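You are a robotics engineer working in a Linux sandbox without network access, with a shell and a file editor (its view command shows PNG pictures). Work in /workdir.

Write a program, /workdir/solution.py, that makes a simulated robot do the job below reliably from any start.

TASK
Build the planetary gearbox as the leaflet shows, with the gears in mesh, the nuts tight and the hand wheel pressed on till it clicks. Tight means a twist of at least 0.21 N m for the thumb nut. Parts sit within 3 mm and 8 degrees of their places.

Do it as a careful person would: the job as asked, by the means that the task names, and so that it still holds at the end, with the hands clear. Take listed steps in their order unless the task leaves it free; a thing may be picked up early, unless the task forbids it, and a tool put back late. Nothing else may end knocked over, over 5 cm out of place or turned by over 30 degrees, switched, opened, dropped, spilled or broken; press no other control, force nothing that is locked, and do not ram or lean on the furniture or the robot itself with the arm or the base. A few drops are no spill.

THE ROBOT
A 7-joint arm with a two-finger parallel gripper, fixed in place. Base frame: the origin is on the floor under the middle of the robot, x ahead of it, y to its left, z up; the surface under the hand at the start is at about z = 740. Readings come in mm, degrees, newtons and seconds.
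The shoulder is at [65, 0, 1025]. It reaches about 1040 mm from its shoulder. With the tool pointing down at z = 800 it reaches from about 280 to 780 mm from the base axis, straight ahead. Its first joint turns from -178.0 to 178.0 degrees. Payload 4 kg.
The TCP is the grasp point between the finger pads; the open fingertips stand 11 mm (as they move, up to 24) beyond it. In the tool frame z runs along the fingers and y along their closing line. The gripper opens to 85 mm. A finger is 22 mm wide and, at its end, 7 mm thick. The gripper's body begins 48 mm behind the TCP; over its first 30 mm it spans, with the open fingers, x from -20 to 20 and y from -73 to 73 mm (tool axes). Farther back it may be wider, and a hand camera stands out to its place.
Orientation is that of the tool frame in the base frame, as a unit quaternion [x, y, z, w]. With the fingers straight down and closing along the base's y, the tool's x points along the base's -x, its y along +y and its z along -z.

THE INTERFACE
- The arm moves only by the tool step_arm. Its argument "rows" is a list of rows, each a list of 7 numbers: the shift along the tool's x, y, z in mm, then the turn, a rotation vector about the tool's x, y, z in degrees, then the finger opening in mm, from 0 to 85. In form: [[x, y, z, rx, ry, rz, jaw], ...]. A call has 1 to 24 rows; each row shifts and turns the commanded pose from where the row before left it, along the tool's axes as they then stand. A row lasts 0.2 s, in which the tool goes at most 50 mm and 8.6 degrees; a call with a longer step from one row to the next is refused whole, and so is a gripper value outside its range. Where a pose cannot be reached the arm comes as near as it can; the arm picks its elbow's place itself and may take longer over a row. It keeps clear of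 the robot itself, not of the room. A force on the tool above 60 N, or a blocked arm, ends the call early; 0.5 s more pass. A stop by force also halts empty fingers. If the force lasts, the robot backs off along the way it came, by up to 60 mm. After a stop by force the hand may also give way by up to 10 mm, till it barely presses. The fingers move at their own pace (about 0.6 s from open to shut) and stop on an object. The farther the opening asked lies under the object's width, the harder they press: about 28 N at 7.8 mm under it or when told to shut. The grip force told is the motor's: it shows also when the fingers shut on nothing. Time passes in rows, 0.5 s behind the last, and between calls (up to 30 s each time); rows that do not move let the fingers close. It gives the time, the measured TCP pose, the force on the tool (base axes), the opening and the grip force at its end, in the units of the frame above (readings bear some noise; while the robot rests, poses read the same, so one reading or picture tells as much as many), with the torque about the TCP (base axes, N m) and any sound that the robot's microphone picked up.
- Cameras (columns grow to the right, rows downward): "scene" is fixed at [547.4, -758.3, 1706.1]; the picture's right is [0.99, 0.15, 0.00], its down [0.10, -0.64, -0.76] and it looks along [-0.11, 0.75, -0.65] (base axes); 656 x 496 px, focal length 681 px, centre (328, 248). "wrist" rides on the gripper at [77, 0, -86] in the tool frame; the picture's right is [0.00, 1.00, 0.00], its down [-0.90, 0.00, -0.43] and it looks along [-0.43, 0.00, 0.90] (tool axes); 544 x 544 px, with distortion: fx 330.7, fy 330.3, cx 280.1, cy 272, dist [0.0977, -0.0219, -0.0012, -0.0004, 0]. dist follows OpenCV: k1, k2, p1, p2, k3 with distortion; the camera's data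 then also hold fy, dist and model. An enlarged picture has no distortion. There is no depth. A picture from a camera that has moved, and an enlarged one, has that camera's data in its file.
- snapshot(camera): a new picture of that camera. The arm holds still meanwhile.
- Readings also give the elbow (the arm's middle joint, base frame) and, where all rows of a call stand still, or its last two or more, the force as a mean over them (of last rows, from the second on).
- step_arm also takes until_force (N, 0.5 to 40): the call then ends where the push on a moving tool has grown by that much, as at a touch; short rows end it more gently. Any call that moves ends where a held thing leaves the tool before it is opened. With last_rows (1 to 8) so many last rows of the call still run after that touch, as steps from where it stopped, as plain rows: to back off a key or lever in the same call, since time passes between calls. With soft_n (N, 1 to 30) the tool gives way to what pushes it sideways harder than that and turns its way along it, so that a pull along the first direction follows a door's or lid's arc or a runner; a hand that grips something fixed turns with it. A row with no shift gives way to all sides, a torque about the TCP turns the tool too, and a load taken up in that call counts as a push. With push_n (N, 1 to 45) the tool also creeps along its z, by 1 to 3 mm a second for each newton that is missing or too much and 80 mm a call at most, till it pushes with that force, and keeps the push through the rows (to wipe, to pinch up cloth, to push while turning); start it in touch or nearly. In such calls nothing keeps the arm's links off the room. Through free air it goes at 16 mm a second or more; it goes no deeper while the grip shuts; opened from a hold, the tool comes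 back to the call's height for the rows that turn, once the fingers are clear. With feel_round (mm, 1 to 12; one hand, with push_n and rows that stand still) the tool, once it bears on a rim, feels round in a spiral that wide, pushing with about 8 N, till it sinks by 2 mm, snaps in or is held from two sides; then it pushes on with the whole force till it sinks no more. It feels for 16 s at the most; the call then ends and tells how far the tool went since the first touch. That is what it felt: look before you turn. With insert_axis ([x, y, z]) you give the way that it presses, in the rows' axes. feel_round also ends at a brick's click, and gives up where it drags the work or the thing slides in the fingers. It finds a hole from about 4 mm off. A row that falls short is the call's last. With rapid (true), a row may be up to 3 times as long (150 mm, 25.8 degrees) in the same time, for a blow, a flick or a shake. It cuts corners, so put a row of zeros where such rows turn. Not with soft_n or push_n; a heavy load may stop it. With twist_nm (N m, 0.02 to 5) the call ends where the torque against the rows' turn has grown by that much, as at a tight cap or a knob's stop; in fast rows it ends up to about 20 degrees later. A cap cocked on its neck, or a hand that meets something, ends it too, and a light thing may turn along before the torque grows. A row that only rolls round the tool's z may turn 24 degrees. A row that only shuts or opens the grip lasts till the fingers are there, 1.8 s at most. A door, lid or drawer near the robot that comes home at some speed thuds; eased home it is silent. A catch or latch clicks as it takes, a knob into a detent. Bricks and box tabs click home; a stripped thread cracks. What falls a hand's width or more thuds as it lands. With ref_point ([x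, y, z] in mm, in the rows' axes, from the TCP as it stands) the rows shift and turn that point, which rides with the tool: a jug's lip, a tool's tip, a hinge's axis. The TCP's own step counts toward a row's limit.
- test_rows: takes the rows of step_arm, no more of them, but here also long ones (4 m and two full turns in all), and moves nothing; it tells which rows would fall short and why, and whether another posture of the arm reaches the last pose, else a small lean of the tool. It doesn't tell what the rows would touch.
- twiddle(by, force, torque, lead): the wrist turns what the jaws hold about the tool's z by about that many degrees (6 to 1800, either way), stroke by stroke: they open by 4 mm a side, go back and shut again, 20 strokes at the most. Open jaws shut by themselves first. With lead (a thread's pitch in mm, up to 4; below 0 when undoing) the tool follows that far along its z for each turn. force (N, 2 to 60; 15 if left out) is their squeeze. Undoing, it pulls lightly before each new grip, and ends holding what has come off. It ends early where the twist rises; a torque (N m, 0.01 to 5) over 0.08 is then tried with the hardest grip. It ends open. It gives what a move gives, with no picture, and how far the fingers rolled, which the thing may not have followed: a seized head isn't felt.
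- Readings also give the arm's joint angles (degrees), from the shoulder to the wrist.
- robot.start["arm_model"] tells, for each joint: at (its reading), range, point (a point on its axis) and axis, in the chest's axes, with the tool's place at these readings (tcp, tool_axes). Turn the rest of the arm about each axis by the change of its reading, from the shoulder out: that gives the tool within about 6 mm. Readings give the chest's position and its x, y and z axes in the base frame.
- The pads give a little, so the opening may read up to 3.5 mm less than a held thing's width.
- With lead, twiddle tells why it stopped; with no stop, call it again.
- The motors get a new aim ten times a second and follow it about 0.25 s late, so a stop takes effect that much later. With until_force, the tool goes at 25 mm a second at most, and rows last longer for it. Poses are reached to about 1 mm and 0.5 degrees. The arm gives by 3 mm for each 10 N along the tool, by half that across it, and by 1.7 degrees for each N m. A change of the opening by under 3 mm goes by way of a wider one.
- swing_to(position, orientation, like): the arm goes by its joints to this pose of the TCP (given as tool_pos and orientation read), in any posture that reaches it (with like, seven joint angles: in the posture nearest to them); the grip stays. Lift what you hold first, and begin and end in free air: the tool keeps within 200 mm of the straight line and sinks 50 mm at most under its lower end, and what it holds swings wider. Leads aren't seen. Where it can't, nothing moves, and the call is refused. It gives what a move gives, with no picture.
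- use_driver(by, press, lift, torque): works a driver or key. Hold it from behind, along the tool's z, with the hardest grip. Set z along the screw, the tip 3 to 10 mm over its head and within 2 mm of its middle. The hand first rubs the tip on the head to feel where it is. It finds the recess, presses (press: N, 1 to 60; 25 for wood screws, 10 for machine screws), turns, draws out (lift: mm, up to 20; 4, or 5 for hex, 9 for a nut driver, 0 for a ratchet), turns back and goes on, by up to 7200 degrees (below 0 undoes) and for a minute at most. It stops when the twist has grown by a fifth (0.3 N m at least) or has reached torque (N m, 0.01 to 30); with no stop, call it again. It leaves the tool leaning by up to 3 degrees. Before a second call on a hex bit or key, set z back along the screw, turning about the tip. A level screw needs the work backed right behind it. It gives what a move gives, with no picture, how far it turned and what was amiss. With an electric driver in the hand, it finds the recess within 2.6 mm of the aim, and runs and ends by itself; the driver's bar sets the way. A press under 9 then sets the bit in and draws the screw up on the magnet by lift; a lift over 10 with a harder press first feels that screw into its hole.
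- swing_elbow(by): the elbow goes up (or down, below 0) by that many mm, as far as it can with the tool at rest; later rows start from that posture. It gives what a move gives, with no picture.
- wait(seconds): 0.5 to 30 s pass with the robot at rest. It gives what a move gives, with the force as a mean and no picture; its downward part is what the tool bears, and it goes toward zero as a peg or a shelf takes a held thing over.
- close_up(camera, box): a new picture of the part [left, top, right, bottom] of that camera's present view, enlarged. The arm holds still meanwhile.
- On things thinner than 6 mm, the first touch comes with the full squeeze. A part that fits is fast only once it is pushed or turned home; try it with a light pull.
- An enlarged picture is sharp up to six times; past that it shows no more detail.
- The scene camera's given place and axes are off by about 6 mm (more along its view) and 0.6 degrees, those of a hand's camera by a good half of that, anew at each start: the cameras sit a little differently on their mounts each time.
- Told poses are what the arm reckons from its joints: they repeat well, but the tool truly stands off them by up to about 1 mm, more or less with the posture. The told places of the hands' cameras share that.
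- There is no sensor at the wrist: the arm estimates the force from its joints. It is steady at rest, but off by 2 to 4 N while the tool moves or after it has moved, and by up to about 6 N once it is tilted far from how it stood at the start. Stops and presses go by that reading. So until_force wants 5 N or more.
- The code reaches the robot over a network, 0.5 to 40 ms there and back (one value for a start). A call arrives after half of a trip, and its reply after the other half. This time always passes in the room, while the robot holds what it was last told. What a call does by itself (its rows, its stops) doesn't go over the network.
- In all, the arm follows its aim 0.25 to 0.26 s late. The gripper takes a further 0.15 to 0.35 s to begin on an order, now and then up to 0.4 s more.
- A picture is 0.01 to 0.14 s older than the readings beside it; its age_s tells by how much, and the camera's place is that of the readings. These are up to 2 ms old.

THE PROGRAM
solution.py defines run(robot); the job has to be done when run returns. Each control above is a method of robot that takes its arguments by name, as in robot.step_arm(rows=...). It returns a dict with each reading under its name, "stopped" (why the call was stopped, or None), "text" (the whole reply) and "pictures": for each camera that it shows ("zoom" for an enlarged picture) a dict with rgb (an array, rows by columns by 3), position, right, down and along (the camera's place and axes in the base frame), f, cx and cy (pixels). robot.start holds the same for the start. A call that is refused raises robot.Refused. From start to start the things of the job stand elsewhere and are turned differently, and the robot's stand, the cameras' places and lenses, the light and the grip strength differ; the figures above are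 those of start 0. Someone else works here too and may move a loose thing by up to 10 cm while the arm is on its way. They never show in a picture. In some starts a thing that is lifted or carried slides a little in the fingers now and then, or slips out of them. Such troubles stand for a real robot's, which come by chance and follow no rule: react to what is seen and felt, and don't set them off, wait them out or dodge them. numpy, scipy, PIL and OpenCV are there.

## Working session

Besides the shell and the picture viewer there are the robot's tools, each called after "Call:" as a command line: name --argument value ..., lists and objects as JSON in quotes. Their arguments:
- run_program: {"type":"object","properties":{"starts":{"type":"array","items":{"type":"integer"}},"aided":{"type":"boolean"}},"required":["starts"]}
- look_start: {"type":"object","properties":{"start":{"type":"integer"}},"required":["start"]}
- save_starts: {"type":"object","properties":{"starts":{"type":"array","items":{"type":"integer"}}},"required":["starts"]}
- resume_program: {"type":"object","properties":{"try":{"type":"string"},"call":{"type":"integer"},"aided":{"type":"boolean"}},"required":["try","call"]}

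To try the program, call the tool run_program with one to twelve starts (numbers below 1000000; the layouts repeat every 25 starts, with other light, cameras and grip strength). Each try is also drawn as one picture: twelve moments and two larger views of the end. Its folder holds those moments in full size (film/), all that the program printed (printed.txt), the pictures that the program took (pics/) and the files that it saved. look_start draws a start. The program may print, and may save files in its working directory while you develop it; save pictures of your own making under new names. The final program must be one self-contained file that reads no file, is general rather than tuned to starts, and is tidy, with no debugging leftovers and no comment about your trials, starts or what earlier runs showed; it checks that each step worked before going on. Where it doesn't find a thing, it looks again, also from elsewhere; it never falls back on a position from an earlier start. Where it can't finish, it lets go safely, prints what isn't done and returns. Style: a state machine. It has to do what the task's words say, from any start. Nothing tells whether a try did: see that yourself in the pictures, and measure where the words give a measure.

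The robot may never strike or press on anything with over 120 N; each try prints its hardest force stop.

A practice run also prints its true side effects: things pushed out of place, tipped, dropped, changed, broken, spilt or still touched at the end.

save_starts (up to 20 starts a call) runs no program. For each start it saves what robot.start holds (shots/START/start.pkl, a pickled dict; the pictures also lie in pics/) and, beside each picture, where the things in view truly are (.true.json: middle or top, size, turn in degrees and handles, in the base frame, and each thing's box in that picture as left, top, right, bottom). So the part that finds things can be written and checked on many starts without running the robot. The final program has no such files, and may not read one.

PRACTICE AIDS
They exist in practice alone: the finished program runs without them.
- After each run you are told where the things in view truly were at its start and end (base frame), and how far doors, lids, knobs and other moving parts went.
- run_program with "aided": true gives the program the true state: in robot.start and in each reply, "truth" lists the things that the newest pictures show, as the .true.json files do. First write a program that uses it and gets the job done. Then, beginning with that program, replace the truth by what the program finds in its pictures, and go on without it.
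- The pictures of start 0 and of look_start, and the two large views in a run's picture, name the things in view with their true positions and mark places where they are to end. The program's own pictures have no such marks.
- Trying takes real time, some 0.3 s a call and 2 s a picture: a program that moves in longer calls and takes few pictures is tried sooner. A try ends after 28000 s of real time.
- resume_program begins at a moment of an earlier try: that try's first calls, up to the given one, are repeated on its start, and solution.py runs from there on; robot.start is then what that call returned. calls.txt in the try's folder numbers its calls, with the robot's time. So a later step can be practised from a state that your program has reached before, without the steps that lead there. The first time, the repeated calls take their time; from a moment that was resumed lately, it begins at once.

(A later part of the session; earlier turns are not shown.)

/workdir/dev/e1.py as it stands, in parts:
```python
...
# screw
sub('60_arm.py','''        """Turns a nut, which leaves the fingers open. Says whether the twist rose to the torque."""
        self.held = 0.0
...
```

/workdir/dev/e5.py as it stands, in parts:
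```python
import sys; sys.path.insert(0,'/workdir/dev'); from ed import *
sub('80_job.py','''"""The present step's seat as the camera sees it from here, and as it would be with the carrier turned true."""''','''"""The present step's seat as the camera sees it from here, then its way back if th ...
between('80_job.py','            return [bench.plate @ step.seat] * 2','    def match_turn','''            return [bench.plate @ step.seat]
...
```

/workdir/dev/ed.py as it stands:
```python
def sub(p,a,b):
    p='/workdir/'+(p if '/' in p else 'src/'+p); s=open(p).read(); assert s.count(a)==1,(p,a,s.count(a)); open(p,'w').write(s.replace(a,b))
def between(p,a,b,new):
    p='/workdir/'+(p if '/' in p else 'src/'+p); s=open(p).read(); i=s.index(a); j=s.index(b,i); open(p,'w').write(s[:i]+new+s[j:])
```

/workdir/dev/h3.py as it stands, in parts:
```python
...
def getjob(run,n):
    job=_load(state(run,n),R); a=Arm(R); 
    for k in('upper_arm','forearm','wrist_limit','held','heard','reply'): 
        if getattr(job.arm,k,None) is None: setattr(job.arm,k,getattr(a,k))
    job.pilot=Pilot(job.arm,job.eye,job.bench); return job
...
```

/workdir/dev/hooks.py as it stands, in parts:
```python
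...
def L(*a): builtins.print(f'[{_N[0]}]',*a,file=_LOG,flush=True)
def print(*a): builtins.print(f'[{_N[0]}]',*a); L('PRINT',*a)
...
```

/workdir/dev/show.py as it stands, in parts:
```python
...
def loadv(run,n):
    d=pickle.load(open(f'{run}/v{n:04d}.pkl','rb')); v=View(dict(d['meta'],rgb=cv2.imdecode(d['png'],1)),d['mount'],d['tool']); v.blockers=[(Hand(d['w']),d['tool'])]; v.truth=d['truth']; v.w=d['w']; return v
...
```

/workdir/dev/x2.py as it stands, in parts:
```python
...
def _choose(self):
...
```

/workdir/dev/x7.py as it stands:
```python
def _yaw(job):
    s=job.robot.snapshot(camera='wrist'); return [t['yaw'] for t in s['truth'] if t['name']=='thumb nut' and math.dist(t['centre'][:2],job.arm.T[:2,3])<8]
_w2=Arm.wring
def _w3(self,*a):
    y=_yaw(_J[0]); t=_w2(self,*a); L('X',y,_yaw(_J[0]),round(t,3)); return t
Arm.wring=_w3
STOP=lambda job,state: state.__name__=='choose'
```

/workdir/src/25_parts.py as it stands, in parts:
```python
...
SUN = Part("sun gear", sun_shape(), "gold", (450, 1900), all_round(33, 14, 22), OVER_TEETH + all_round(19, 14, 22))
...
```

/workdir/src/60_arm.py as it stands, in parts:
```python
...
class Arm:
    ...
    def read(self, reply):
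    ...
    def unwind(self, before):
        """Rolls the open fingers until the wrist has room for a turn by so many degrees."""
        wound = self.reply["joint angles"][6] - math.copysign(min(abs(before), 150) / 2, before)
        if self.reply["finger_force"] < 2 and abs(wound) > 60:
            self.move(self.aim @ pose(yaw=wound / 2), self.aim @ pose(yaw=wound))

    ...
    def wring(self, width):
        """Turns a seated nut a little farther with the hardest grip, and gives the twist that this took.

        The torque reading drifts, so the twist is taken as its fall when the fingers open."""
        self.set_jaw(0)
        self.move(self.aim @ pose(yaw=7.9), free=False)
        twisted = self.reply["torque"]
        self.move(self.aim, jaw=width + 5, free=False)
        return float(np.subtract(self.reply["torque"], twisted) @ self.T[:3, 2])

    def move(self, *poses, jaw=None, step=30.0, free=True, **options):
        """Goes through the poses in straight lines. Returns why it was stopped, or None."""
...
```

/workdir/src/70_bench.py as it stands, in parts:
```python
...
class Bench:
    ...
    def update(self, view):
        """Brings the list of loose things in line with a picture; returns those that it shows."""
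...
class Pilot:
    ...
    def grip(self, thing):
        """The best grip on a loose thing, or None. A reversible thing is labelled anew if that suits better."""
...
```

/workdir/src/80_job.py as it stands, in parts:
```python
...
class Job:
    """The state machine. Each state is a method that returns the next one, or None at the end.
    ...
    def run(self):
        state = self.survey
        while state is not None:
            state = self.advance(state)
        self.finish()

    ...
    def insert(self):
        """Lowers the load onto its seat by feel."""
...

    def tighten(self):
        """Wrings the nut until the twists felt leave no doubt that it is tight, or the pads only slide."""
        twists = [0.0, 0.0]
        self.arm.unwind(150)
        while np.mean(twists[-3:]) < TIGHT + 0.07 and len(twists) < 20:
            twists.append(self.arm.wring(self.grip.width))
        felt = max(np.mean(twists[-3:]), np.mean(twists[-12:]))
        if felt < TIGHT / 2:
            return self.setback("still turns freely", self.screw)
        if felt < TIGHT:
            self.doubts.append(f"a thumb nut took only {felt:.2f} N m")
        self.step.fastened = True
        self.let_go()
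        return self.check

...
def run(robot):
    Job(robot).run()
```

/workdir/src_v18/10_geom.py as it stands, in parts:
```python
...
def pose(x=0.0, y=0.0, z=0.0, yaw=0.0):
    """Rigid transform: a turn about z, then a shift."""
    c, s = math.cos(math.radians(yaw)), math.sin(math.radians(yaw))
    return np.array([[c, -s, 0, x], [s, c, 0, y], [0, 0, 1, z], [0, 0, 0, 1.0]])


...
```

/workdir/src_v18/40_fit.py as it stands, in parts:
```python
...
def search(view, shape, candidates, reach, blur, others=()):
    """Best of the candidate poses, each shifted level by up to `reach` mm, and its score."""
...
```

```bash
cd /workdir; grep -E "^\[[0-9]+\] X" runs/023_start110/dev.log | tr '\n' ';' | cut -c1-1500
```

```text
[533] X [-59.0] [-67.0] 0.113;[538] X [-67.0] [-72.0] 0.28;[543] X [-72.0] [-72.0] 0.173;[548] X [-72.0] [-72.0] 0.062;[553] X [-72.0] [-72.0] 0.121;[558] X [-72.0] [-72.0] 0.258;[563] X [-72.0] [-72.0] 0.232;[568] X [-72.0] [-72.0] -0.045;[573] X [-72.0] [-72.0] 0.097;[578] X [-72.0] [-72.0] 0.151;[583] X [-72.0] [-72.0] 0.111;[588] X [-72.0] [-73.0] -0.09;[593] X [-73.0] [-73.0] 0.155;[598] X [-73.0] [-73.0] 0.166;[603] X [-73.0] [-73.0] 0.092;[608] X [-73.0] [-73.0] -0.017;[613] X [-73.0] [-73.0] 0.089;[618] X [-73.0] [-73.0] 0.163;[625] X [-73.0] [-74.0] 0.143;[630] X [-74.0] [-74.0] 0.154;[635] X [-74.0] [-74.0] 0.029;[640] X [-74.0] [-74.0] 0.15;[645] X [-74.0] [-74.0] 0.144;[650] X [-74.0] [-74.0] 0.141;[655] X [-74.0] [-74.0] 0.011;[660] X [-74.0] [-74.0] 0.249;[665] X [-74.0] [-74.0] 0.132;[670] X [-74.0] [-74.0] -0.025;[675] X [-74.0] [-74.0] -0.071;[680] X [-74.0] [-75.0] 0.292;[685] X [-75.0] [-75.0] 0.161;[690] X [-75.0] [-75.0] 0.135;[695] X [-75.0] [-75.0] -0.072;[700] X [-75.0] [-75.0] 0.082;[705] X [-75.0] [-75.0] 0.128;[710] X [-75.0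] [-75.0] 0.02;[717] X [-75.0] [-75.0] 0.268;[722] X [-75.0] [-75.0] 0.11;[727] X [-75.0] [-76.0] 0.052;[732] X [-76.0] [-76.0] 0.201;[737] X [-76.0] [-76.0] 0.101;[742] X [-76.0] [-76.0] 0.268;[747] X [-76.0] [-76.0] 0.041;[752] X [-76.0] [-76.0] 0.182;[757] X [-76.0] [-76.0] 0.302;[762] X [-76.0] [-76.0] 0.118;[767] X [-76.0] [-76.0] -0.06;[772] X [-76.0] [-76.0] 0.169;[777] X [-76.0] [-76.0] 0.009;[782] X [-76.0] [-76.0] -0.01
```

```bash
cd /workdir && grep -E "^\[[0-9]+\] X" runs/021_start110/dev.log | cut -c1-120; n=$(grep -E "^\[[0-9]+\] X -69" runs/021_start110/dev.log | sed -E 's/^\[([0-9]+).*/\1/'); awk -F'[][]' -v n=$n '$2>=n-22 && $2<=n' runs/021_start110/dev.log | sed -E 's/ q \[.*//' | cut -c1-150; awk -F'[][]' '$2>=560 && $2<=590' runs/023_start110/dev.log | grep mv | sed -E 's/ mean.*//' | cut -c1-150
```

```text
[590] X -40 -40.0 -41.0 0.029 +- 0.010
[651] X -48 -47.0 -47.0 0.044 +- 0.010
[712] X -54 -54.0 -54.0 0.084 +- 0.010
[773] X -59 -58.0 -58.0 0.117 +- 0.010
[834] X -64 -64.0 -64.0 0.156 +- 0.010
[895] X -69 -68.0 -68.0 0.225 +- 0.010
[902] X stall 25.5 27.6 5.7 -50.0
[908] X stall 24.5 28.0 9.8 -57.0
[914] X stall 23.5 28.0 12.4 -62.0
[920] X stall 22 27.6 13.5 -65.0
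[926] X stall 0 26.8 19.4 -72.0
[933] X fast -73.0
[938] X fast -74.0
[873]   mv2  t=1418.4 [471.5, 329.1, 835.9] F [1.1, -0.1, -2.4] M [-0.05, -0.07, 0.25] w 27.2 20.0
[874]   mv1  t=1419.5 [471.5, 329.2, 836.0] F [0.4, -0.6, -3.2] M [0.0, -0.01, 0.0] w 31.6 0.1
[875]   mv2  t=1420.8 [471.4, 329.3, 834.9] F [1.0, 0.2, -1.5] M [-0.11, 0.05, 0.05] w 27.2 19.6
[876]   mv2  t=1421.7 [471.2, 328.9, 834.9] F [0.4, 0.3, -2.4] M [0.11, 0.05, -0.02] w 27.2 19.8
[877]   mv2  t=1422.7 [471.3, 329.2, 834.9] F [1.7, -0.3, -0.8] M [-0.01, 0.36, 0.18] w 27.2 20.0
[878]   mv1  t=1423.8 [471.3, 329.3, 835.0] F [1.4, 1.7, -1.1] M [-0.29, 0.27, -0.06] w 31.6 0.1
[879]   mv2  t=1425.1 [471.3, 329.2, 835.0] F [-0.5, 0.8, -1.4] M [-0.14, 0.05, -0.04] w 27.2 19.7
[880]   mv2  t=1426.0 [471.2, 329.2, 835.0] F [0.3, -1.5, -0.9] M [0.21, 0.19, -0.03] w 27.2 19.6
[881]   mv2  t=1426.9 [471.4, 329.2, 835.0] F [1.1, -0.3, -3.5] M [0.01, 0.06, 0.28] w 27.2 19.7
[882]   mv1  t=1428.0 [471.5, 329.2, 835.1] F [1.6, 0.4, -3.3] M [-0.04, 0.27, 0.08] w 31.6 0.1
[883]   mv2  t=1429.3 [471.4, 329.2, 835.1] F [1.1, 0.1, -1.4] M [-0.11, 0.23, 0.17] w 27.2 20.1
[884]   mv2  t=1430.2 [471.2, 329.0, 835.1] F [-1.1, 0.3, -0.6] M [-0.1, -0.11, 0.02] w 27.2 19.9
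[885]   mv2  t=1431.1 [471.4, 329.2, 835.1] F [-0.8, 0.2, -1.9] M [-0.14, -0.14, 0.19] w 27.2 20.0
[886]   mv1  t=1432.5 [471.4, 329.2, 835.2] F [-1.8, 0.2, -1.7] M [-0.05, -0.26, 0.02] w 31.6 0.0
[887]   mv2  t=1433.8 [471.4, 329.2, 835.2] F [-0.8, 0.0, -1.0] M [0.03, -0.12, 0.0] w 27.2 20.1
[888]   mv2  t=1434.8 [471.3, 329.1, 835.2] F [0.5, 0.6, -0.5] M [-0.13, 0.04, -0.14] w 27.2 20.1
[889]   mv2  t=1435.7 [471.5, 329.3, 835.2] F [1.3, -0.2, -1.9] M [0.14, 0.15, 0.23] w 27.2 19.9
[890]   mv1  t=1436.8 [471.5, 329.3, 835.2] F [0.1, -0.2, -2.6] M [0.06, 0.1, 0.01] w 31.6 0.2
[891]   mv2  t=1438.3 [471.5, 329.3, 835.3] F [0.6, -0.2, -2.6] M [-0.03, 0.05, 0.01] w 27.2 19.3
[892]   mv2  t=1439.2 [471.2, 329.0, 835.3] F [1.6, -0.2, -2.1] M [0.08, 0.26, -0.2] w 27.2 20.0
[893]   mv2  t=1440.1 [471.3, 329.2, 835.3] F [3.2, -0.2, 0.3] M [0.07, 0.34, 0.31] w 27.2 19.4
[894]   mv1  t=1441.5 [471.4, 329.3, 835.3] F [-0.3, 0.3, -1.1] M [0.03, -0.06, 0.09] w 31.6 0.1
[895] X -69 -68.0 -68.0 0.225 +- 0.010
[560]   mv2  t=1083.4 [471.2, 328.6, 835.4] F [-0.4, 1.0, -1.9] M [0.12, 0.24, 0.08] w 27.6 19.8 q [29, 43, -15, 86, 11, 53, 10]
[561]   mv1  t=1084.1 [471.5, 328.9, 835.4] F [-1.2, 3.6, -1.9] M [-0.26, -0.01, 0.19] w 28.0 19.9 q [30, 43, -13, 86, 9, 53, 4] 
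[562]   mv1  t=1085.2 [472.4, 328.2, 835.4] F [1.1, -0.9, -1.6] M [0.15, 0.07, -0.05] w 32.0 0.0 q [30, 43, -13, 86, 9, 53, 3]
[565]   mv2  t=1086.6 [471.6, 328.9, 835.5] F [-0.4, 1.2, -0.9] M [0.18, 0.18, 0.0] w 28.0 19.4 q [30, 43, -13, 86, 9, 53, 3]
[566]   mv1  t=1087.3 [471.4, 328.7, 835.4] F [1.7, 0.3, -0.3] M [0.42, 0.59, 0.05] w 27.6 19.2 q [32, 43, -10, 85, 7, 53, -3] 
[567]   mv1  t=1088.7 [472.1, 328.3, 835.2] F [1.0, 1.0, -1.9] M [-0.05, 0.04, 0.1] w 32.8 0.0 q [32, 43, -10, 85, 7, 53, -3]
[570]   mv2  t=1090.1 [471.6, 328.8, 835.3] F [1.8, 2.1, -1.7] M [-0.04, 0.33, 0.07] w 27.6 20.1 q [32, 43, -10, 85, 7, 53, -3]
[571]   mv1  t=1090.8 [471.0, 328.6, 835.4] F [-1.2, -0.5, -1.4] M [0.08, 0.22, 0.22] w 27.2 19.9 q [33, 42, -8, 86, 6, 53, -10] 
[572]   mv1  t=1091.9 [472.3, 328.1, 835.1] F [0.0, -0.6, -0.7] M [0.1, -0.03, 0.12] w 32.4 0.0 q [33, 43, -8, 86, 6, 53, -9]
[575]   mv2  t=1093.5 [471.7, 328.9, 835.3] F [-0.5, 2.4, -0.6] M [-0.09, 0.12, 0.08] w 27.2 19.6 q [33, 42, -8, 86, 6, 53, -9]
[576]   mv1  t=1094.2 [471.4, 328.8, 835.3] F [-0.5, -0.1, -1.7] M [0.13, 0.23, 0.08] w 27.6 20.3 q [34, 42, -6, 86, 4, 53, -16] 
[577]   mv1  t=1095.3 [472.0, 328.6, 835.4] F [0.8, -0.7, -2.3] M [0.04, 0.12, -0.07] w 32.8 0.2 q [34, 42, -6, 86, 4, 53, -16]
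[580]   mv2  t=1096.6 [471.7, 328.9, 835.4] F [0.0, 0.4, -1.6] M [0.14, 0.06, -0.02] w 27.6 19.5 q [34, 42, -6, 86, 4, 53, -16]
[581]   mv1  t=1097.3 [471.6, 328.7, 835.3] F [0.0, 1.8, -0.4] M [0.15, 0.1, 0.28] w 28.0 19.9 q [35, 42, -4, 86, 2, 52, -22] 
[582]   mv1  t=1098.5 [472.2, 328.3, 835.5] F [1.6, 0.5, -1.6] M [0.06, 0.06, 0.17] w 32.0 0.0 q [35, 42, -4, 86, 2, 53, -23]
[585]   mv2  t=1099.8 [471.6, 328.9, 835.3] F [1.1, 2.6, -0.8] M [0.13, 0.09, 0.0] w 28.0 20.1 q [35, 42, -4, 86, 2, 52, -23]
[586]   mv1  t=1100.5 [471.6, 328.8, 835.1] F [1.4, -0.3, -3.6] M [0.43, 0.33, -0.03] w 27.6 19.7 q [36, 42, -2, 86, 0, 53, -29] 
[587]   mv1  t=1101.8 [472.0, 328.4, 835.1] F [1.3, 0.8, -0.9] M [-0.06, 0.09, 0.07] w 32.8 0.0 q [36, 42, -2, 86, 0, 53, -29]
[590]   mv2  t=1103.2 [471.9, 328.9, 835.2] F [0.8, 1.8, -1.0] M [0.03, 0.02, 0.05] w 27.6 19.9 q [36, 42, -2, 86, 0, 53, -29]
```

```bash
cd /workdir
python3 - <<'E'
import sys; sys.path.insert(0,'dev')
from ed import *
sub('60_arm.py','''        self.move(self.aim @ pose(yaw=7.9), free=False)
''','''        self.move(self.aim @ pose(yaw=6), free=False)
''')
J='80_job.py'
between(J,'    def tighten(self):','        if felt < TIGHT / 2:','''    def tighten(self):
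        """Wrings the nut until it is amply tight, or for long enough that the pads only slide.

        A twist may have eased by the time it is read, so the highest two count."""
        twists, felt = [0.0], 0.0
        self.arm.unwind(150)
        while felt < 1.4 * TIGHT and len(twists) < 22:
            twists.append(self.arm.wring(self.grip.width))
            felt = sorted(twists)[-2]
''')
E
cat > dev/x8.py <<'E'
_t0=Job.tighten
def _t(self):
    global TIGHT
    TIGHT=0.6; self.arm.unwind(150)
    for k in range(22): self.arm.wring(self.grip.width)
    L('X heard',self.arm.heard)
    return None
_t.__name__='tighten'
Job.tighten=_t
E
./build.sh runs/018_start106/s0412_screw.z dev/x7.py dev/x8.py
```

```text
(no output)
```

Call:
resume_program --try "018_start106" --call 412 --aided true

```text
start 106: the program ran to its end; ended at 914 s after 119 calls; force stops 0; side effects: none; picture: runs/024_start106/film.png
truly, at the start (base frame, mm): planet carrier middle [99.0, 575.0, 759.0], turned 33.0 degrees; ring gear middle [268.0, 657.0, 748.0], turned -54.0 degrees; sun gear middle [14.0, 759.0, 773.0], turned 53.0 degrees; bearing bridge middle [575.0, 291.0, 744.0], turned -69.0 degrees; planet gear middle [210.0, 372.0, 755.0], turned -49.0 degrees; planet bush middle [458.0, 140.0, 755.0], turned 94.0 degrees; spacer middle [720.0, 195.0, 750.0], turned 102.0 degrees; planet gear middle [177.0, 482.0, 755.0], turned -3.0 degrees; planet bush middle [492.0, 553.0, 755.0], turned 129.0 degrees; spacer middle [297.0, 262.0, 750.0], turned 168.0 degrees; planet gear middle [-42.0, 620.0, 755.0], turned 85.0 degrees; planet bush middle [291.0, 350.0, 755.0], turned -128.0 degrees; spacer middle [333.0, 302.0, 750.0], turned -107.0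 degrees; thumb nut middle [432.0, 192.0, 747.0], turned 122.0 degrees; thumb nut middle [632.0, 108.0, 747.0], turned 153.0 degrees; thumb nut middle [558.0, 129.0, 747.0], turned -8.0 degrees
truly, at the end (base frame, mm): planet carrier middle [373.0, 455.0, 771.0], turned 75.0 degrees; ring gear middle [379.0, 462.0, 769.0], turned -165.0 degrees; sun gear middle [382.0, 453.0, 795.0], turned 31.0 degrees; bearing bridge middle [369.0, 440.0, 802.0], turned -45.0 degrees; planet gear middle [391.0, 419.0, 776.0], turned -46.0 degrees; planet bush middle [391.0, 419.0, 776.0], turned 152.0 degrees; spacer middle [454.0, 434.0, 787.0], turned 169.0 degrees; planet gear middle [347.0, 462.0, 776.0], turned -76.0 degrees; planet bush middle [407.0, 478.0, 776.0], turned 119.0 degrees; spacer middle [330.0, 401.0, 787.0], turned -109.0 degrees; planet gear middle [407.0, 479.0, 776.0], turned 44.0 degrees; planet bush middle [347.0, 462.0, 776.0], turned -171.0 degrees; spacer middle [363.0, 525.0, 787.0], turned -135.0 degrees; thumb nut middle [329.0, 400.0, 813.0], turned 100.0 degrees; thumb nut middle [632.0, 108.0, 747.0], turned 153.0 degrees; thumb nut middle [558.0, 129.0, 747.0], turned -8.0 degrees
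[531] not done: thumb nut, thumb nut, thumb nut, hand wheel
```

```bash
cd /workdir; grep -E "^\[[0-9]+\] X" runs/024_start106/dev.log | tr '\n' ';' | cut -c1-1500
```

```text
[425] X [134.0] [131.0] 0.139;[430] X [131.0] [126.0] 0.26;[435] X [126.0] [121.0] 0.179;[440] X [121.0] [116.0] 0.254;[445] X [116.0] [111.0] 0.42;[450] X [111.0] [106.0] 0.503;[455] X [106.0] [102.0] 0.576;[460] X [102.0] [102.0] 0.35;[465] X [102.0] [102.0] 0.329;[470] X [102.0] [102.0] 0.119;[475] X [102.0] [102.0] 0.15;[480] X [102.0] [102.0] 0.644;[485] X [102.0] [102.0] 0.483;[490] X [102.0] [101.0] 0.351;[495] X [101.0] [101.0] 0.297;[500] X [101.0] [101.0] 0.32;[505] X [101.0] [101.0] 0.451;[510] X [101.0] [101.0] 0.521;[515] X [101.0] [101.0] 0.265;[520] X [101.0] [101.0] 0.183;[525] X [101.0] [101.0] 0.21;[530] X [101.0] [100.0] 0.521;[530] X heard ;
```

```bash
cd /workdir; cat dev/lib.py | cut -c1-200; cat dev/p4.py | cut -c1-220; cat src/20_shape.py
```

```text
import glob,sys,pickle,json
sys.path.insert(0,'/workdir')
for _f in sorted(glob.glob('/workdir/src/*.py')): exec(compile(open(_f).read(),_f,'exec'))
from mont import mont
np.set_printoptions(precision=2,suppress=True,linewidth=170)
def draw(v,items,others=(),scale=1,col=(255,0,255)):
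    im=cv2.resize(v.rgb[...,::-1],None,fx=scale,fy=scale,interpolation=cv2.INTER_CUBIC)
    for sh,T in items:
        p,t=v.edges(sh,T,others)
        for u in (v.project(apply(T,p))+.5)*scale-.5: im[int(round(u[1])),int(round(u[0]))]=col
    return im
def ortho(v,T,z,half,res):
    g=np.arange(-half,half+1e-6,1/res); X,Y=np.meshgrid(g,-g)
    return sample(v.rgb[...,::-1],v.project(apply(T,np.stack([X,Y,0*X+z],-1))))
# rerun find_fallen offline on all logged cases
exec(open('/workdir/dev/h3.py').read())
sys.path.insert(0,'/workdir/dev'); from fl import fallen
from multiprocessing import Pool
cv2.setNumThreads(1)
def one(f):
    job=getjob(f['run'],f['ns'][0]); b=job.bench; part=next(p for p in PARTS if p.name==f['part'])
    b.loose=[t for t in b.loose if t.part is not RING or part is not BRIDGE]
    views=[loadv(f['run'],n) for n in f['ns']]; others=b.built()+[t.body() for t in b.loose]
    known=[t.middle() for t in b.loose+b.fitted if t.part is part]
    tr=[t for t in f['truth'] if all(np.linalg.norm(k-t[0])>12+part.shape.radius/4 for k in known) and np.linalg.norm((t[0]-f['spot'])[:2])<60]
    t0=time.time(); th=find_fallen(views,[b.traces(v,part.paint) for v in views],part,f['spot'],65,others)
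    d=min([np.linalg.norm(t[0]-th.middle()) for t in tr],default=-1)
    return f"{part.name:14s} {'present' if tr else 'absent '} {f['run'][-2:]} {f['ns'][2]} old {f['q']:.2f} new {th.quality:.2f} d {d:.1f} tilt {tilt_of(th.T):.0f} {tr and tr[0][1]} {time.time()-t0:.0f}s"
seen=set();cases=[]
for f in fallen(sys.argv[1]):
    key=(f['run'],f['part'],tuple((f['spot']/15).round()))
    if len(sys.argv)>3 and not re.search(sys.argv[3],f['part']): continue
    if key not in seen: seen.add(key); cases.append(f)
print(len(cases))
with Pool(int(sys.argv[2])) as p: out=p.map(one,cases,1)
open('tmp/p4.txt','w').write('\n'.join(sorted(out)))
# ---------------------------------------------------------------- shapes


class Shape:
    """A part as a stack of discs and slabs on z = 0, with the edges that a camera sees on it."""

    def __init__(self, radius, period=0, spacing=0.8):
        self.radius, self.period, self.spacing = radius, period, spacing
        self.scale = min(10.0, 600.0 / radius)
        self.half = int(radius * self.scale) + 8
        self.heights = np.zeros((2 * self.half + 1,) * 2, np.float32)
        self.floors = self.heights + 1000
        self.points, self.tangents, self.barrels, self.prisms = [], [], [], []
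        self.knurl = np.zeros((0, 3))

    def paint(self, outline, z0, z1, cut=False):
        """Fills the outline from z0 to z1, or cuts away what it holds outside that span."""
        mask = np.zeros(self.heights.shape, np.uint8)
        cv2.fillPoly(mask, [np.round((outline * self.scale + self.half) * 16).astype(np.int32)], 1, shift=4)
        low, high = (np.maximum, np.minimum) if cut else (np.minimum, np.maximum)
        self.floors[mask > 0] = low(self.floors[mask > 0], z0)
        self.heights[mask > 0] = high(self.heights[mask > 0], z1)

    def edge(self, line, z=None, closed=True):
        line = np.asarray(line, float)
        line = line if z is None else np.c_[line, np.full(len(line), z)]
        points, tangents = resampled(np.r_[line, line[:1]] if closed else line, self.spacing)
        self.points.append(points)
        self.tangents.append(tangents)

    def slab(self, outline, z0, z1, foot=True, top=True):
        outline = np.asarray(outline, float)
        self.paint(outline, z0, z1)
        self.prisms.append((outline, z0, z1))
        for z, wanted in ((z0, foot), (z1, top)):
            if wanted:
                self.edge(outline, z)

    def disc(self, radius, z0, z1, at=(0, 0), bevel=(0, 0), foot=True):
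        inset, drop = bevel
        self.slab(circle(radius, at), z0, z1 - drop, foot)
        self.barrels.append((np.asarray(at, float), radius, z0, z1 - drop))
        if inset:
            self.paint(circle(radius - inset / 2, at), z0, z1 - drop / 2)
            self.slab(circle(radius - inset, at), z1 - drop, z1, foot=False)

    def bore(self, radius, z1, at=(0, 0), bevel=0.0):
        self.paint(circle(radius, at), z1, 0, cut=True)
        self.paint(circle(radius + bevel, at), bevel, z1 - bevel, cut=True)
        for extra in sorted({0.0, bevel}):
            self.edge(circle(radius + extra, at), z1 - bevel + extra)
            self.edge(circle(radius + extra, at), bevel - extra)

    def finish(self):
        self.points, self.tangents = np.concatenate(self.points), np.concatenate(self.tangents)
        self.height = float(self.heights.max())
        self.skin = np.concatenate([np.c_[rim, np.full(len(rim), z)] for outline, z0, z1 in self.prisms
                                    for rim in [resampled(np.r_[outline, outline[:1]], 3.0)[0]]
                                    for z in np.linspace(z0, z1, math.ceil((z1 - z0) / 6) + 1)])
        brush = cv2.getStructuringElement(cv2.MORPH_ELLIPSE, (5, 5))
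        self.floors, self.heights = cv2.dilate(self.floors, brush), cv2.erode(self.heights, brush)
        self.middle, self.size = np.array([0, 0, self.height / 2]), max(self.radius, self.height / 2)
        self.flip = pose(z=self.height) @ DOWN
        probes = np.random.default_rng(0).uniform([-1, -1, 0], 1, (600, 3)) * [self.radius, self.radius, self.height]
        self.bulk = probes[self.holds(probes)][:20]
        self.sights = {}
        return self

    def holds(self, points):
        """Which points lie inside the shape."""
        cell = np.clip(np.round(points[..., :2] * self.scale).astype(int) + self.half, 0, 2 * self.half)
        at, z = (cell[..., 1], cell[..., 0]), points[..., 2]
        return (z > self.floors[at] + 0.1) & (z < self.heights[at] - 0.1)

    def hides(self, points, eye):
        """Which points this shape hides from the eye, all in the shape's frame."""
        ray = unit(eye - points)
        ray = np.where(np.abs(ray) < 1e-6, 1e-6, ray)
        low = ([-self.radius, -self.radius, 0] - points) / ray
        high = ([self.radius, self.radius, self.height] - points) / ray
        enter = np.maximum(np.minimum(low, high).max(1), 0.3)
        leave = np.maximum(low, high).min(1)
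        hidden = np.zeros(len(points), bool)
        cross = np.flatnonzero(leave > enter)
        if len(cross):
            share = np.linspace(0, 1, 90) ** 1.4
            reach = enter[cross, None] + (leave - enter)[cross, None] * share
            hidden[cross] = self.holds(points[cross, None] + reach[..., None] * ray[cross, None]).any(1)
        return hidden

    def edges(self, eye, knurled=False):
        """Points and directions of the edges in sight of the eye; of a knurl's ribs only the direction is true."""
        athwart = np.abs((unit(eye - self.points) * self.tangents).sum(1)) < 0.75
        points, tangents = [self.points[athwart]], [self.tangents[athwart]]
        if knurled:
            points.append(self.knurl)
            tangents.append(np.tile([0, 0, 1.0], (len(self.knurl), 1)))
        for at, radius, z0, z1 in self.barrels:
            away = eye[:2] - at
            if np.hypot(*away) > 2 * radius and z1 - z0 > self.spacing:
                z = np.arange(z0 + self.spacing / 2, z1, self.spacing)
                graze = math.degrees(math.acos(radius / np.hypot(*away)))
                for side in (-graze, graze):
                    xy = at + polar(radius, math.degrees(math.atan2(away[1], away[0])) + side)
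                    points.append(np.c_[np.tile(xy, (len(z), 1)), z])
                    tangents.append(np.tile([0, 0, 1.0], (len(z), 1)))
        points, tangents = np.concatenate(points), np.concatenate(tangents)
        keep = ~self.hides(points, eye) & (np.abs((unit(eye - points) * tangents).sum(1)) < 0.97)
        return points[keep], tangents[keep]

    def sight(self, side):
        """A fixed number of the edge points and directions that show from one of the SIDES."""
        if side not in self.sights:
            edges = np.array(self.edges(self.middle + 220 * SIDES[side], knurled=True), np.float32)
            self.sights[side] = edges[:, np.linspace(0, edges.shape[1] - 1, 110).astype(int)]
        return self.sights[side]


def sphere(count):
    """Directions spread evenly all round."""
    z = np.linspace(1, -1, count)
    return np.c_[polar(np.sqrt(1 - z * z), 137.508 * np.arange(count)), z]


SIDES = sphere(200)


def resampled(line, spacing):
    """Evenly spaced points on a broken line, and its direction at each."""
    steps = np.diff(line, axis=0)
    run = np.r_[0, np.cumsum(np.linalg.norm(steps, axis=1))]
    count = max(1, round(run[-1] / spacing))
    at = (np.arange(count) + 0.5) * run[-1] / count
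    return np.stack([np.interp(at, run, column) for column in line.T], 1), unit(steps[np.searchsorted(run, at) - 1])


def circle(radius, at=(0, 0)):
    return polar(radius, np.arange(0, 360, 5.0)) + at


def around(piece, count):
    """A piece of outline, repeated round the z axis."""
    piece = np.asarray(piece, float)
    size = piece.shape[1]
    return np.concatenate([piece @ pose(yaw=360 / count * k)[:size, :size].T for k in range(count)])


def star(hub, half_width, length):
    """Outline of a round hub with three round-ended arms, the first along x."""
    root = math.degrees(math.asin(half_width / hub))
    tip = polar(half_width, np.linspace(-90, 90, 25)) + (length, 0)
    return around(np.r_[tip, polar(hub, np.linspace(root, 120 - root, 40))], 3)
```

```bash
cd /workdir && cat > dev/q1.py <<'E'
# redo take_stock offline for a run prefix
exec(open('/workdir/dev/h3.py').read())
from multiprocessing import Pool
from collections import Counter
cv2.setNumThreads(1)
def one(run):
    ns=sorted(int(f[-8:-4]) for f in glob.glob(f'/workdir/runs/{run}/v*.pkl'))[:9]
    n0=min(int(re.search(r's(\d+)_',f.split('/')[-1]).group(1)) for f in glob.glob(f'/workdir/runs/{run}/s*_choose.z'))
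    job=getjob(run,n0+1); b=job.bench; b.loose=[]
    for n in ns:
        v=loadv(run,n); v.T=v.told@job.eye.mount; b.update(v)
    return f"{run[-3:]} {len(b.loose)} "+' '.join(f"{t.part.name.split()[-1] if t.part is not SUN else 'sun'}:{t.quality:.2f}" for t in b.loose if t.quality<0.56)
runs=sorted(d.split('/')[-1] for d in glob.glob(f'/workdir/runs/{sys.argv[1]}_*'))
with Pool(2) as p: print('\n'.join(p.map(one,runs,1)))
E
python3 dev/q1.py 018 2>&1 | tail -15 | cut -c1-200
```

```text
IndexError: list index out of range
"""

The above exception was the direct cause of the following exception:

Traceback (most recent call last):
  File "/workdir/dev/q1.py", line 14, in <module>
    with Pool(2) as p: print('\n'.join(p.map(one,runs,1)))
                                       ~~~~~^^^^^^^^^^^^
IndexError: list index out of range
```

```bash
cd /workdir && cat src/10_geom.py src/30_view.py src/40_fit.py; awk 'length>120{print FILENAME": "FNR": "length}' src/*.py
```

```text
import itertools
import math

import cv2
import numpy as np
from scipy.optimize import least_squares, linear_sum_assignment
from scipy.spatial.transform import Rotation

# ---------------------------------------------------------------- poses


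def pose(x=0.0, y=0.0, z=0.0, yaw=0.0):
    """Rigid transform: a turn about z, then a shift."""
    c, s = math.cos(math.radians(yaw)), math.sin(math.radians(yaw))
    return np.array([[c, -s, 0, x], [s, c, 0, y], [0, 0, 1, z], [0, 0, 0, 1.0]])


def twist(six):
    """Rigid transform from a shift and a rotation vector in degrees; also for a stack of them."""
    six = np.asarray(six, float)
    T = np.tile(np.eye(4), (*six.shape[:-1], 1, 1))
    T.reshape(-1, 4, 4)[:, :3, :3] = Rotation.from_rotvec(np.radians(six[..., 3:6]).reshape(-1, 3)).as_matrix()
    T[..., :3, 3] = six[..., :3]
    return T


def untwist(T):
    return np.r_[T[:3, 3], Rotation.from_matrix(T[:3, :3]).as_rotvec(degrees=True)]


def inv(T):
    U = np.eye(4)
    U[:3, :3] = T[:3, :3].T
    U[:3, 3] = -T[:3, :3].T @ T[:3, 3]
    return U


def apply(T, points):
    return np.asarray(points, float) @ T[:3, :3].T + T[:3, 3]


def placed(T, position):
    U = T.copy()
    U[:3, 3] = position
    return U


def raised(T, dz):
    return pose(z=dz) @ T


def blend(A, B, share):
    """The pose that lies this share of the straight way from A to B."""
    return A @ twist(share * untwist(inv(A) @ B))


def yaw_of(T):
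    return math.degrees(math.atan2(T[1, 0], T[0, 0]))


def tilt_of(T):
    return math.degrees(math.acos(np.clip(T[2, 2], -1, 1)))


def wrap(angle, period=360.0):
    return (angle + period / 2) % period - period / 2


def polar(radius, angle):
    a = np.radians(angle)
    return np.stack([radius * np.cos(a), radius * np.sin(a)], -1)


def apart(A, B):
    """Level distance between two poses."""
    return float(np.linalg.norm(A[:2, 3] - B[:2, 3]))


def near(points, spot, reach):
    """The points within a level distance of a spot."""
    return points[np.linalg.norm(points[:, :2] - spot[:2], axis=1) < reach]


def unit(v):
    return v / np.maximum(np.linalg.norm(v, axis=-1, keepdims=True), 1e-9)


DOWN = np.diag([1.0, -1.0, -1.0, 1.0])


# ---------------------------------------------------------------- pictures


class View:
    """A picture with its camera; `mount` corrects the told camera pose in the camera's own frame."""

    def __init__(self, picture, mount=None, tool=None):
        self.rgb = np.ascontiguousarray(picture["rgb"])
        axes = np.array([picture["right"], picture["down"], picture["along"]], float).T
        self.told = np.eye(4)
        self.told[:3, :3] = Rotation.from_matrix(axes).as_matrix()
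        self.told[:3, 3] = picture["position"]
        self.T = self.told if mount is None else self.told @ mount
        self.tool = tool
        self.f = np.array([picture["f"], picture.get("fy") or picture["f"]], float)
        self.centre = np.array([picture["cx"], picture["cy"]], float) - 0.5
        self.dist = np.zeros(5) if picture.get("dist") is None else np.array(picture["dist"], float)
        self.size = np.array(self.rgb.shape[1::-1])
        self.blockers = []
        self._slopes = self._ridges = None

    def project(self, points, camera=None):
        local = apply(inv(self.T if camera is None else camera), points)
        xy = local[..., :2] / np.maximum(local[..., 2:], 1.0)
        if self.dist.any():
            k1, k2, p1, p2, k3 = self.dist
            x, y = xy[..., 0], xy[..., 1]
            rr = np.minimum(x * x + y * y, 2.0)
            gain = 1 + rr * (k1 + rr * (k2 + rr * k3))
            xy = np.stack([x * gain + 2 * p1 * x * y + p2 * (rr + 2 * x * x),
                           y * gain + p1 * (rr + 2 * y * y) + 2 * p2 * x * y], -1)
        return xy * self.f + self.centre

    def ground(self, pixels, z):
        """Where the rays through these pixels meet the level plane at z."""
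        xy = (np.asarray(pixels, float).reshape(-1, 2) - self.centre) / self.f
        if self.dist.any():
            xy = cv2.undistortPoints(xy[:, None], np.eye(3), self.dist)[:, 0]
        ray = np.c_[xy, np.ones(len(xy))] @ self.T[:3, :3].T
        return self.T[:3, 3] + ray * (z - self.T[2, 3]) / np.minimum(ray[:, 2:], -1e-3)

    def contains(self, pixels, margin=3):
        return ((pixels > margin) & (pixels < self.size - 1 - margin)).all(-1)

    def pixels_per_mm(self, point):
        return float(self.f[0] / max(apply(inv(self.T), point)[2], 20.0))

    def slopes(self):
        """Colour gradients (x then y, three channels each), scaled so that 1 is a faint edge."""
        if self._slopes is None:
            image = cv2.GaussianBlur(np.sqrt(self.rgb.astype(np.float32) + 8), (0, 0), 1.1)
            both = np.dstack([cv2.Sobel(image, cv2.CV_32F, *order, scale=0.125) for order in ((1, 0), (0, 1))])
            grain = np.median(np.linalg.norm(both, axis=2))
            self._slopes = both / max(0.06, 3.5 * grain)
        return self._slopes

    def field(self, blur, wanted=True):
        """Thin edges, where wanted, as doubled-angle vectors spread over `blur` pixels."""
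        if self._ridges is None:
            gx, gy = self.slopes()[..., :3], self.slopes()[..., 3:]
            xx, yy, xy = (gx * gx).sum(2), (gy * gy).sum(2), (gx * gy).sum(2)
            power = xx + yy
            angle = 0.5 * np.arctan2(2 * xy, xx - yy)
            grid = np.dstack(np.meshgrid(np.arange(self.size[0]), np.arange(self.size[1])))
            step = np.dstack([np.cos(angle), np.sin(angle)])
            ridge = (power >= sample(power, grid + step)) & (power >= sample(power, grid - step))
            self._ridges = (np.dstack([xx - yy, 2 * xy]) * (ridge / (power + 2.0))[..., None]).astype(np.float32)
        blur = max(1.0, blur)
        return cv2.GaussianBlur(self._ridges * np.atleast_3d(wanted), (0, 0), blur) * 2.5 * blur

    def unblocked(self, points, others=()):
        keep = self.contains(self.project(points))
        for shape, T in itertools.chain(self.blockers, others):
            keep[keep] = ~shape.hides(apply(inv(T), points[keep]), apply(inv(T), self.T[:3, 3]))
        return keep

    def edges(self, shape, T, others=()):
        """The shape's edges that this picture should show, in the shape's frame."""
        points, tangents = shape.edges(apply(inv(T), self.T[:3, 3]))
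        keep = self.unblocked(apply(T, points), others)
        return points[keep], tangents[keep]

    def trace(self, T, points, tangents):
        pixels = self.project(apply(T, points))
        along = unit(self.project(apply(T, points + 0.05 * tangents)) - pixels)
        return pixels, np.stack([-along[:, 1], along[:, 0]], 1)

    def gaps(self, pixels, normals, reach):
        """Distance along each normal to the likeliest picture edge, and that edge's strength (0 to 1)."""
        steps = np.arange(-math.ceil(reach * 2) - 1, math.ceil(reach * 2) + 2) * 0.5
        probes = pixels[:, None] + steps[:, None] * normals[:, None]
        gx, gy = sample(self.slopes()[..., :3], probes), sample(self.slopes()[..., 3:], probes)
        nx, ny = normals[:, None, :1], normals[:, None, 1:]
        across = np.linalg.norm(gx * nx + gy * ny, axis=2)
        along = np.linalg.norm(gy * nx - gx * ny, axis=2)
        left, mid, right = across[:, :-2], across[:, 1:-1], across[:, 2:]
        peak = (mid >= left) & (mid > right) & (mid > 1.5 * along[:, 1:-1])
        strength = peak * mid ** 2 / (mid ** 2 + 1.5)
        best = np.argmax(strength * np.exp(-(steps[1:-1] / reach) ** 2), axis=1)
        row = np.arange(len(pixels))
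        left, mid, right = left[row, best], mid[row, best], right[row, best]
        fine = np.clip(0.25 * (right - left) / np.maximum(2 * mid - left - right, 1e-6), -0.5, 0.5)
        return steps[best + 1] + fine, strength[row, best]


def sample(image, pixels):
    """Bilinear samples of an image at a two-dimensional array of pixel positions."""
    return cv2.remap(np.ascontiguousarray(image), np.asarray(pixels, np.float32), None, cv2.INTER_LINEAR)


# ---------------------------------------------------------------- fitting shapes to pictures


def search(view, shape, candidates, reach, blur, others=()):
    """Best of the candidate poses, each shifted level by up to `reach` mm, and its score."""
    best = (-1.0, candidates[0])
    field = view.field(blur * view.pixels_per_mm(candidates[0][:3, 3]))
    ticks = np.arange(-math.ceil(reach / blur), math.ceil(reach / blur) + 1) * blur
    shifts = np.array([s for s in itertools.product(ticks, ticks) if math.hypot(*s) <= reach + blur / 2])
    for T in candidates:
        points, tangents = view.edges(shape, T, others)
        if len(points) < 12:
            continue
        some = np.linspace(0, len(points) - 1, min(len(points), 300)).astype(int)
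        points, tangents = points[some], tangents[some]
        pixels, normals = view.trace(T, points, tangents)
        flow = np.stack([view.project(apply(T, points) + axis) - pixels for axis in np.eye(3)[:2]])
        doubled = np.c_[normals[:, 0] ** 2 - normals[:, 1] ** 2, 2 * normals[:, 0] * normals[:, 1]]
        found = sample(field, pixels + np.tensordot(shifts, flow, 1))
        scores = np.minimum((found * doubled).sum(2), 1.0).mean(1)
        if scores.max() > best[0]:
            best = (float(scores.max()), pose(*shifts[scores.argmax()]) @ T)
    return best[::-1]


def adjust(views, shape, posed, sigma, reaches=(1.2, 0.7, 0.4, 0.3), others=()):
    """Least squares on edges. posed(x, view) is the shape's pose; sigma is how far each x may be from 0.

    Returns x and the share of the shape's edges that the pictures bear out."""
    sigma = np.asarray(sigma, float)
    x, quality = np.zeros(len(sigma)), 0.0
    for reach in reaches:
        sights = [(view, *view.edges(shape, posed(x, view), others)) for view in views]
        sights = [sight for sight in sights if len(sight[1]) > 5]
        for _ in range(2 if sights else 0):
            rows, gaps, weights, borne = [], [], [], []
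            for view, points, tangents in sights:
                T = posed(x, view)
                scale = view.pixels_per_mm(apply(T, points.mean(0)))
                window = max(reach * scale, 1.5)
                pixels, normals = view.trace(T, points, tangents)
                gap, strength = view.gaps(pixels, normals, window)
                moved = [view.project(apply(posed(x + 0.01 * e, view), points)) for e in np.eye(len(x))]
                rows.append(np.stack([((m - pixels) * normals).sum(1) for m in moved], 1) / (0.01 * scale))
                gaps.append(gap / scale)
                weights.append(strength / (1 + (gap / (0.4 * window)) ** 2))
                borne.append((strength > 0.25) & (np.abs(gap) < max(0.22 * scale, 1.0)))
            J, gap, weight = np.concatenate(rows) * sigma, np.concatenate(gaps), np.concatenate(weights) / 0.3 ** 2
            pull = J.T @ (weight * gap) - x / np.maximum(sigma, 1e-9)
            x = x + sigma * np.linalg.solve(J.T @ (J * weight[:, None]) + np.eye(len(x)), pull)
            quality = float(np.concatenate(borne).mean())
    return x, quality


LEVEL = (5, 5, 0, 0, 0, 10)


def refine(views, shape, T, sigma=LEVEL, pivot=None, **options):
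    """Pose near T that fits the pictures best, and its quality; sigma goes by the axes of the pivot."""
    pivot = pose(*T[:3, 3]) if pivot is None else pivot
    offset = inv(pivot) @ T
    x, quality = adjust(views, shape, lambda x, view: pivot @ twist(x) @ offset, sigma, **options)
    return pivot @ twist(x) @ offset, quality


def hand_eye(views, shape, T):
    """How the camera sits on its mount, the pose of a shape on the table near T, and the fit's quality."""
    sigma = np.array([4, 4, 4, 0.5, 0.5, 0.5, 8, 8, 1e-6, 3])
    points, sights = shape.skin[::20], []
    for view in views:
        rough, _ = search(view, shape, [T @ pose(z=z, yaw=yaw) for z in (-6, 0, 6) for yaw in range(-3, 4)], 18, 1.2)
        alone, _ = refine([view], shape, rough, (4, 4, 4, 0.5, 0.5, 1), reaches=(3, 2, 1.2, 0.7))
        sights.append((view, view.project(apply(alone, points))))

    def posed(x, view):
        return view.T @ inv(view.told @ twist(x)) @ T @ pose(*x[6:])

    def misses(share):
        gaps = [view.project(apply(posed(share * sigma, view), points)) - pixels for view, pixels in sights]
        return np.r_[np.ravel(gaps), share]

    first = least_squares(misses, np.zeros(len(sigma)), loss="soft_l1").x * sigma
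    x, quality = adjust(views, shape, lambda x, view: posed(first + x, view), sigma, reaches=(1.2, 0.7, 0.4, 0.4))
    return twist(first + x), T @ pose(*(first + x)[6:]), quality

src/55_hunt.py: 77: 123
src/70_bench.py: 86: 121
src/80_job.py: 54: 122
```

```bash
cd /workdir && cat dev/h3.py | head -30 | cut -c1-220; python3 dev/q1.py 018 2>&1 | head -22 | cut -c1-160
```

```text
# offline test of planner timing
exec(open('/workdir/dev/h1.py').read())
src=open('dev/hooks.py').read(); exec(src[src.index('def _load'):src.index('STOP=')])
start=pickle.load(open(glob.glob('/workdir/shots/*/start.pkl')[0],'rb'))
class R: start=start
def getjob(run,n):
    job=_load(state(run,n),R); a=Arm(R); 
    for k in('upper_arm','forearm','wrist_limit','held','heard','reply'): 
        if getattr(job.arm,k,None) is None: setattr(job.arm,k,getattr(a,k))
    job.pilot=Pilot(job.arm,job.eye,job.bench); return job
if sys.argv[0].endswith('h3.py'):
  job=getjob('runs/013_start25',52); P=job.pilot
  def rep(th):
    t=time.time(); g=P.grip(th); t1=time.time()
    if g is None: print(th.part.name,None,f'{t1-t:.1f}s'); return
    load=Thing(th.part,inv(g.tool)); job.arm.held=job.arm.width=g.width; job.arm.aim=th.T@g.tool
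    pl=None if g.fits else P.free_place(load,g.rest)
    print(th.part.name,f'{t1-t:.1f}s {time.time()-t1:.1f}s',g.width,g.opening,'rest',g.tilt,'askew',round(tilt_of(g.tool@DOWN)),g.fits,job.arm.coordinates(th.T@g.tool).round(),'' if pl is None else job.arm.coordinates(pl
  for part,tilt in((BUSH,90),(SPACER,90),(NUT,90),(NUT,180),(PLANET,118),(PLANET,180),(SUN,106),(WHEEL,180),(WHEEL,90)):
    for yaw in (0,90,180):
        T=pose(500,190,0,yaw+25)@twist([0,0,0,0,tilt,0])@pose(yaw=7*(part.shape.period>0)); T=raised(T,TABLE-apply(T,part.shape.skin)[:,2].min()); print(tilt,yaw,end=' '); rep(Thing(part,T))
multiprocessing.pool.RemoteTraceback: 
"""
Traceback (most recent call last):
  File "/workdir/dev/q1.py", line 9, in one
    job=getjob(run,n0+1); b=job.bench; b.loose=[]
  File "<string>", line 7, in getjob
  File "<string>", line 4, in state
IndexError: list index out of range
"""

The above exception was the direct cause of the following exception:

Traceback (most recent call last):
  File "/workdir/dev/q1.py", line 14, in <module>
    with Pool(2) as p: print('\n'.join(p.map(one,runs,1)))
                                       ~~~~~^^^^^^^^^^^^
```

```bash
cd /workdir && sed -i "s#getjob(run,n0+1)#getjob('runs/'+run,n0+1)#; s#loadv(run,n)#loadv('runs/'+run,n)#" dev/q1.py && python3 dev/q1.py 018 2>&1 | tail -13 | cut -c1-200
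```

```text
100 17 spacer:0.55 gear:0.26 gear:0.30 sun:0.39 gear:0.31 spacer:0.54 bush:0.52
101 19 gear:0.44 sun:0.53 gear:0.51 gear:0.53 nut:0.35 nut:0.38
102 17 spacer:0.55 bush:0.55 gear:0.25 gear:0.27 gear:0.26 sun:0.45 spacer:0.44 bush:0.54
103 18 spacer:0.55 bush:0.56 sun:0.36 gear:0.34 gear:0.30 gear:0.31 bush:0.41
104 17 gear:0.39 gear:0.37 gear:0.45 sun:0.51
105 17 sun:0.42 gear:0.34 gear:0.40 gear:0.41 bush:0.53
106 17 spacer:0.54 gear:0.26 bush:0.53 gear:0.43 sun:0.48 gear:0.43 bush:0.53 spacer:0.51
107 17 bush:0.55 gear:0.38 gear:0.37 sun:0.45 gear:0.40
108 17 spacer:0.54 gear:0.40 gear:0.41 gear:0.40 sun:0.46 spacer:0.49 bush:0.55
109 17 bush:0.56 gear:0.38 gear:0.35 gear:0.39 sun:0.46 bush:0.54
110 19 bush:0.32 gear:0.42 gear:0.40 sun:0.49 gear:0.34 nut:0.40 bush:0.54
111 18 gear:0.45 gear:0.39 gear:0.45 sun:0.47 nut:0.39
```

```bash
cd /workdir && for r in 013 015 018; do echo -n "$r: "; grep -h "   mount" runs/${r}_*/dev.log | grep -oE "'planet gear', -?[0-9]+, -?[0-9]+, [0-9.]+" | awk '{print $NF}' | sort -n | tr '\n' ' ' | cut -c1-300; echo; done; diff src_v13/25_parts.py src/25_parts.py | head -60 | cut -c1-150; diff src_v15/20_shape.py src/20_shape.py | cut -c1-150
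```

```text
013: 0.25 0.26 0.26 0.27 0.27 0.29 0.3 0.32 0.32 0.32 0.32 0.33 0.33 0.35 0.35 0.36 0.36 0.37 0.37 0.37 0.38 0.38 0.38 0.39 0.39 0.4 0.4 0.4 0.4 0.4 0.41 0.41 0.41 0.41 0.41 0.41 0.42 0.42 0.42 0.42 0.42 0.43 0.43 0.43 0.43 0.43 0.44 0.44 0.45 0.45 0.46 0.47 0.48 0.48 0.49 0.49 0.49 0.58 

015: 0.26 0.27 0.28 0.28 0.28 0.28 0.29 0.29 0.3 0.31 0.31 0.31 0.31 0.31 0.32 0.32 0.33 0.33 0.33 0.33 0.34 0.34 0.34 0.34 0.35 0.35 0.36 0.36 0.37 0.37 0.38 0.38 0.38 0.39 0.4 0.42 0.43 0.43 0.43 0.44 0.45 0.45 0.45 0.46 0.47 0.47 0.49 0.51 0.55 

018: 0.25 0.31 0.31 0.31 0.35 0.35 0.36 0.37 0.38 0.39 0.4 0.4 0.41 0.41 0.42 0.43 0.43 0.44 0.44 0.44 0.44 0.45 0.45 0.46 0.46 0.47 0.47 0.47 0.47 0.49 0.49 0.49 0.49 0.5 0.56 0.57 

8c8
< THREAD_PITCH = 1.25
---
> THREAD_PITCH, TIGHT = 1.25, 0.21
48c48
<     shape.paint(circle(53), 0, cut=True)
---
>     shape.paint(circle(53), 16, 0, cut=True)
63,64c63,66
<     for root in around(polar(14.6, [9, 21]), 12).reshape(12, 2, 2):
<         shape.edge(root, 16.2, closed=False)
---
>     for tip in teeth.reshape(12, -1, 2)[:, 3:5].reshape(-1, 2):
>         shape.edge([[*tip, 3.1], [*tip, 13.1]], closed=False)
>     for root, z in itertools.product(around(polar(14.6, [9, 21]), 12).reshape(12, 2, 2), (0, 16.2)):
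>         shape.edge(root, z, closed=False)
91c93,94
<     shape.disc(13.65, 3.5, 13.8)
---
>     shape.disc(7.95, 0.4, 3.9)
>     shape.disc(13.65, 3.9, 13.8)
92a96
>     shape.knurl = around([[13.65, 0, 7], [13.65, 0, 11]], 72)
102,103c106,107
< class Part:
<     """A kind of part: its look, and where the fingers take it.
---
> class Pinch:
>     """A line on a part for the pads to bear on. It runs up the z of a frame, along whose y they close."""
105c109,110
<     A pinch is a frame between the fingertips, at the lowest height they may have; they close along its y."""
---
>     def __init__(self, T, width, length):
>         self.T, self.width, self.length = T, width, length
107,109c112,121
<     def __init__(self, name, shape, paint, area, width, pinches):
<         self.name, self.shape, self.paint, self.area = name, shape, paint, area
<         self.width, self.pinches = width, pinches
---
>     def tool(self, lean, depth=9.0, rise=0.0):
>         """Tool pose, leaning about the closing line, with the fingertips `depth` past the line and `rise` up it."""
>         angle = math.radians(abs(lean))
>         pivot = twist([0, 0, rise + depth * math.cos(angle) + 11 * math.sin(angle), 0, -lean, 0])
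>         return self.T @ pivot @ pose(z=fingertip(self.width) - depth) @ DOWN
> 
>     def hold(self, tool):
>         """How many mm of the line lie between the pads."""
>         x, _, z = apply(inv(tool) @ self.T, np.outer(np.arange(0.5, self.length), [0, 0, 1])).T
>         return int(((np.abs(x) < 10.6) & (np.abs(z - fingertip(self.width) + 18) < 17.6)).sum())
112,113c124,125
< def all_round(z):
<     return [pose(z=z, yaw=yaw) for yaw in range(0, 360, 15)]
---
> def all_round(z, width, length, every=15):
>     return [Pinch(pose(z=z, yaw=yaw), width, length) for yaw in range(0, 360, every)]
116c128,133
< def across_arms(radius):
---
> def end_to_end(height):
>     return [Pinch(pose(z=height / 2, yaw=yaw) @ twist([0, 0, 0, side, 0, 0]) @ pose(z=-5.5), height, 12)
13a14
>         self.knurl = np.zeros((0, 3))
90,92c91,97
<     def edges(self, eye):
<         """Points and directions of the edges in sight of the eye."""
<         points, tangents = [self.points], [self.tangents]
---
>     def edges(self, eye, knurled=False):
>         """Points and directions of the edges in sight of the eye; of a knurl's ribs only the direction is true."""
>         athwart = np.abs((unit(eye - self.points) * self.tangents).sum(1)) < 0.75
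>         points, tangents = [self.points[athwart]], [self.tangents[athwart]]
>         if knurled:
>             points.append(self.knurl)
>             tangents.append(np.tile([0, 0, 1.0], (len(self.knurl), 1)))
109c114
<             edges = np.array(self.edges(self.middle + 220 * SIDES[side]), np.float32)
---
>             edges = np.array(self.edges(self.middle + 220 * SIDES[side], knurled=True), np.float32)
```

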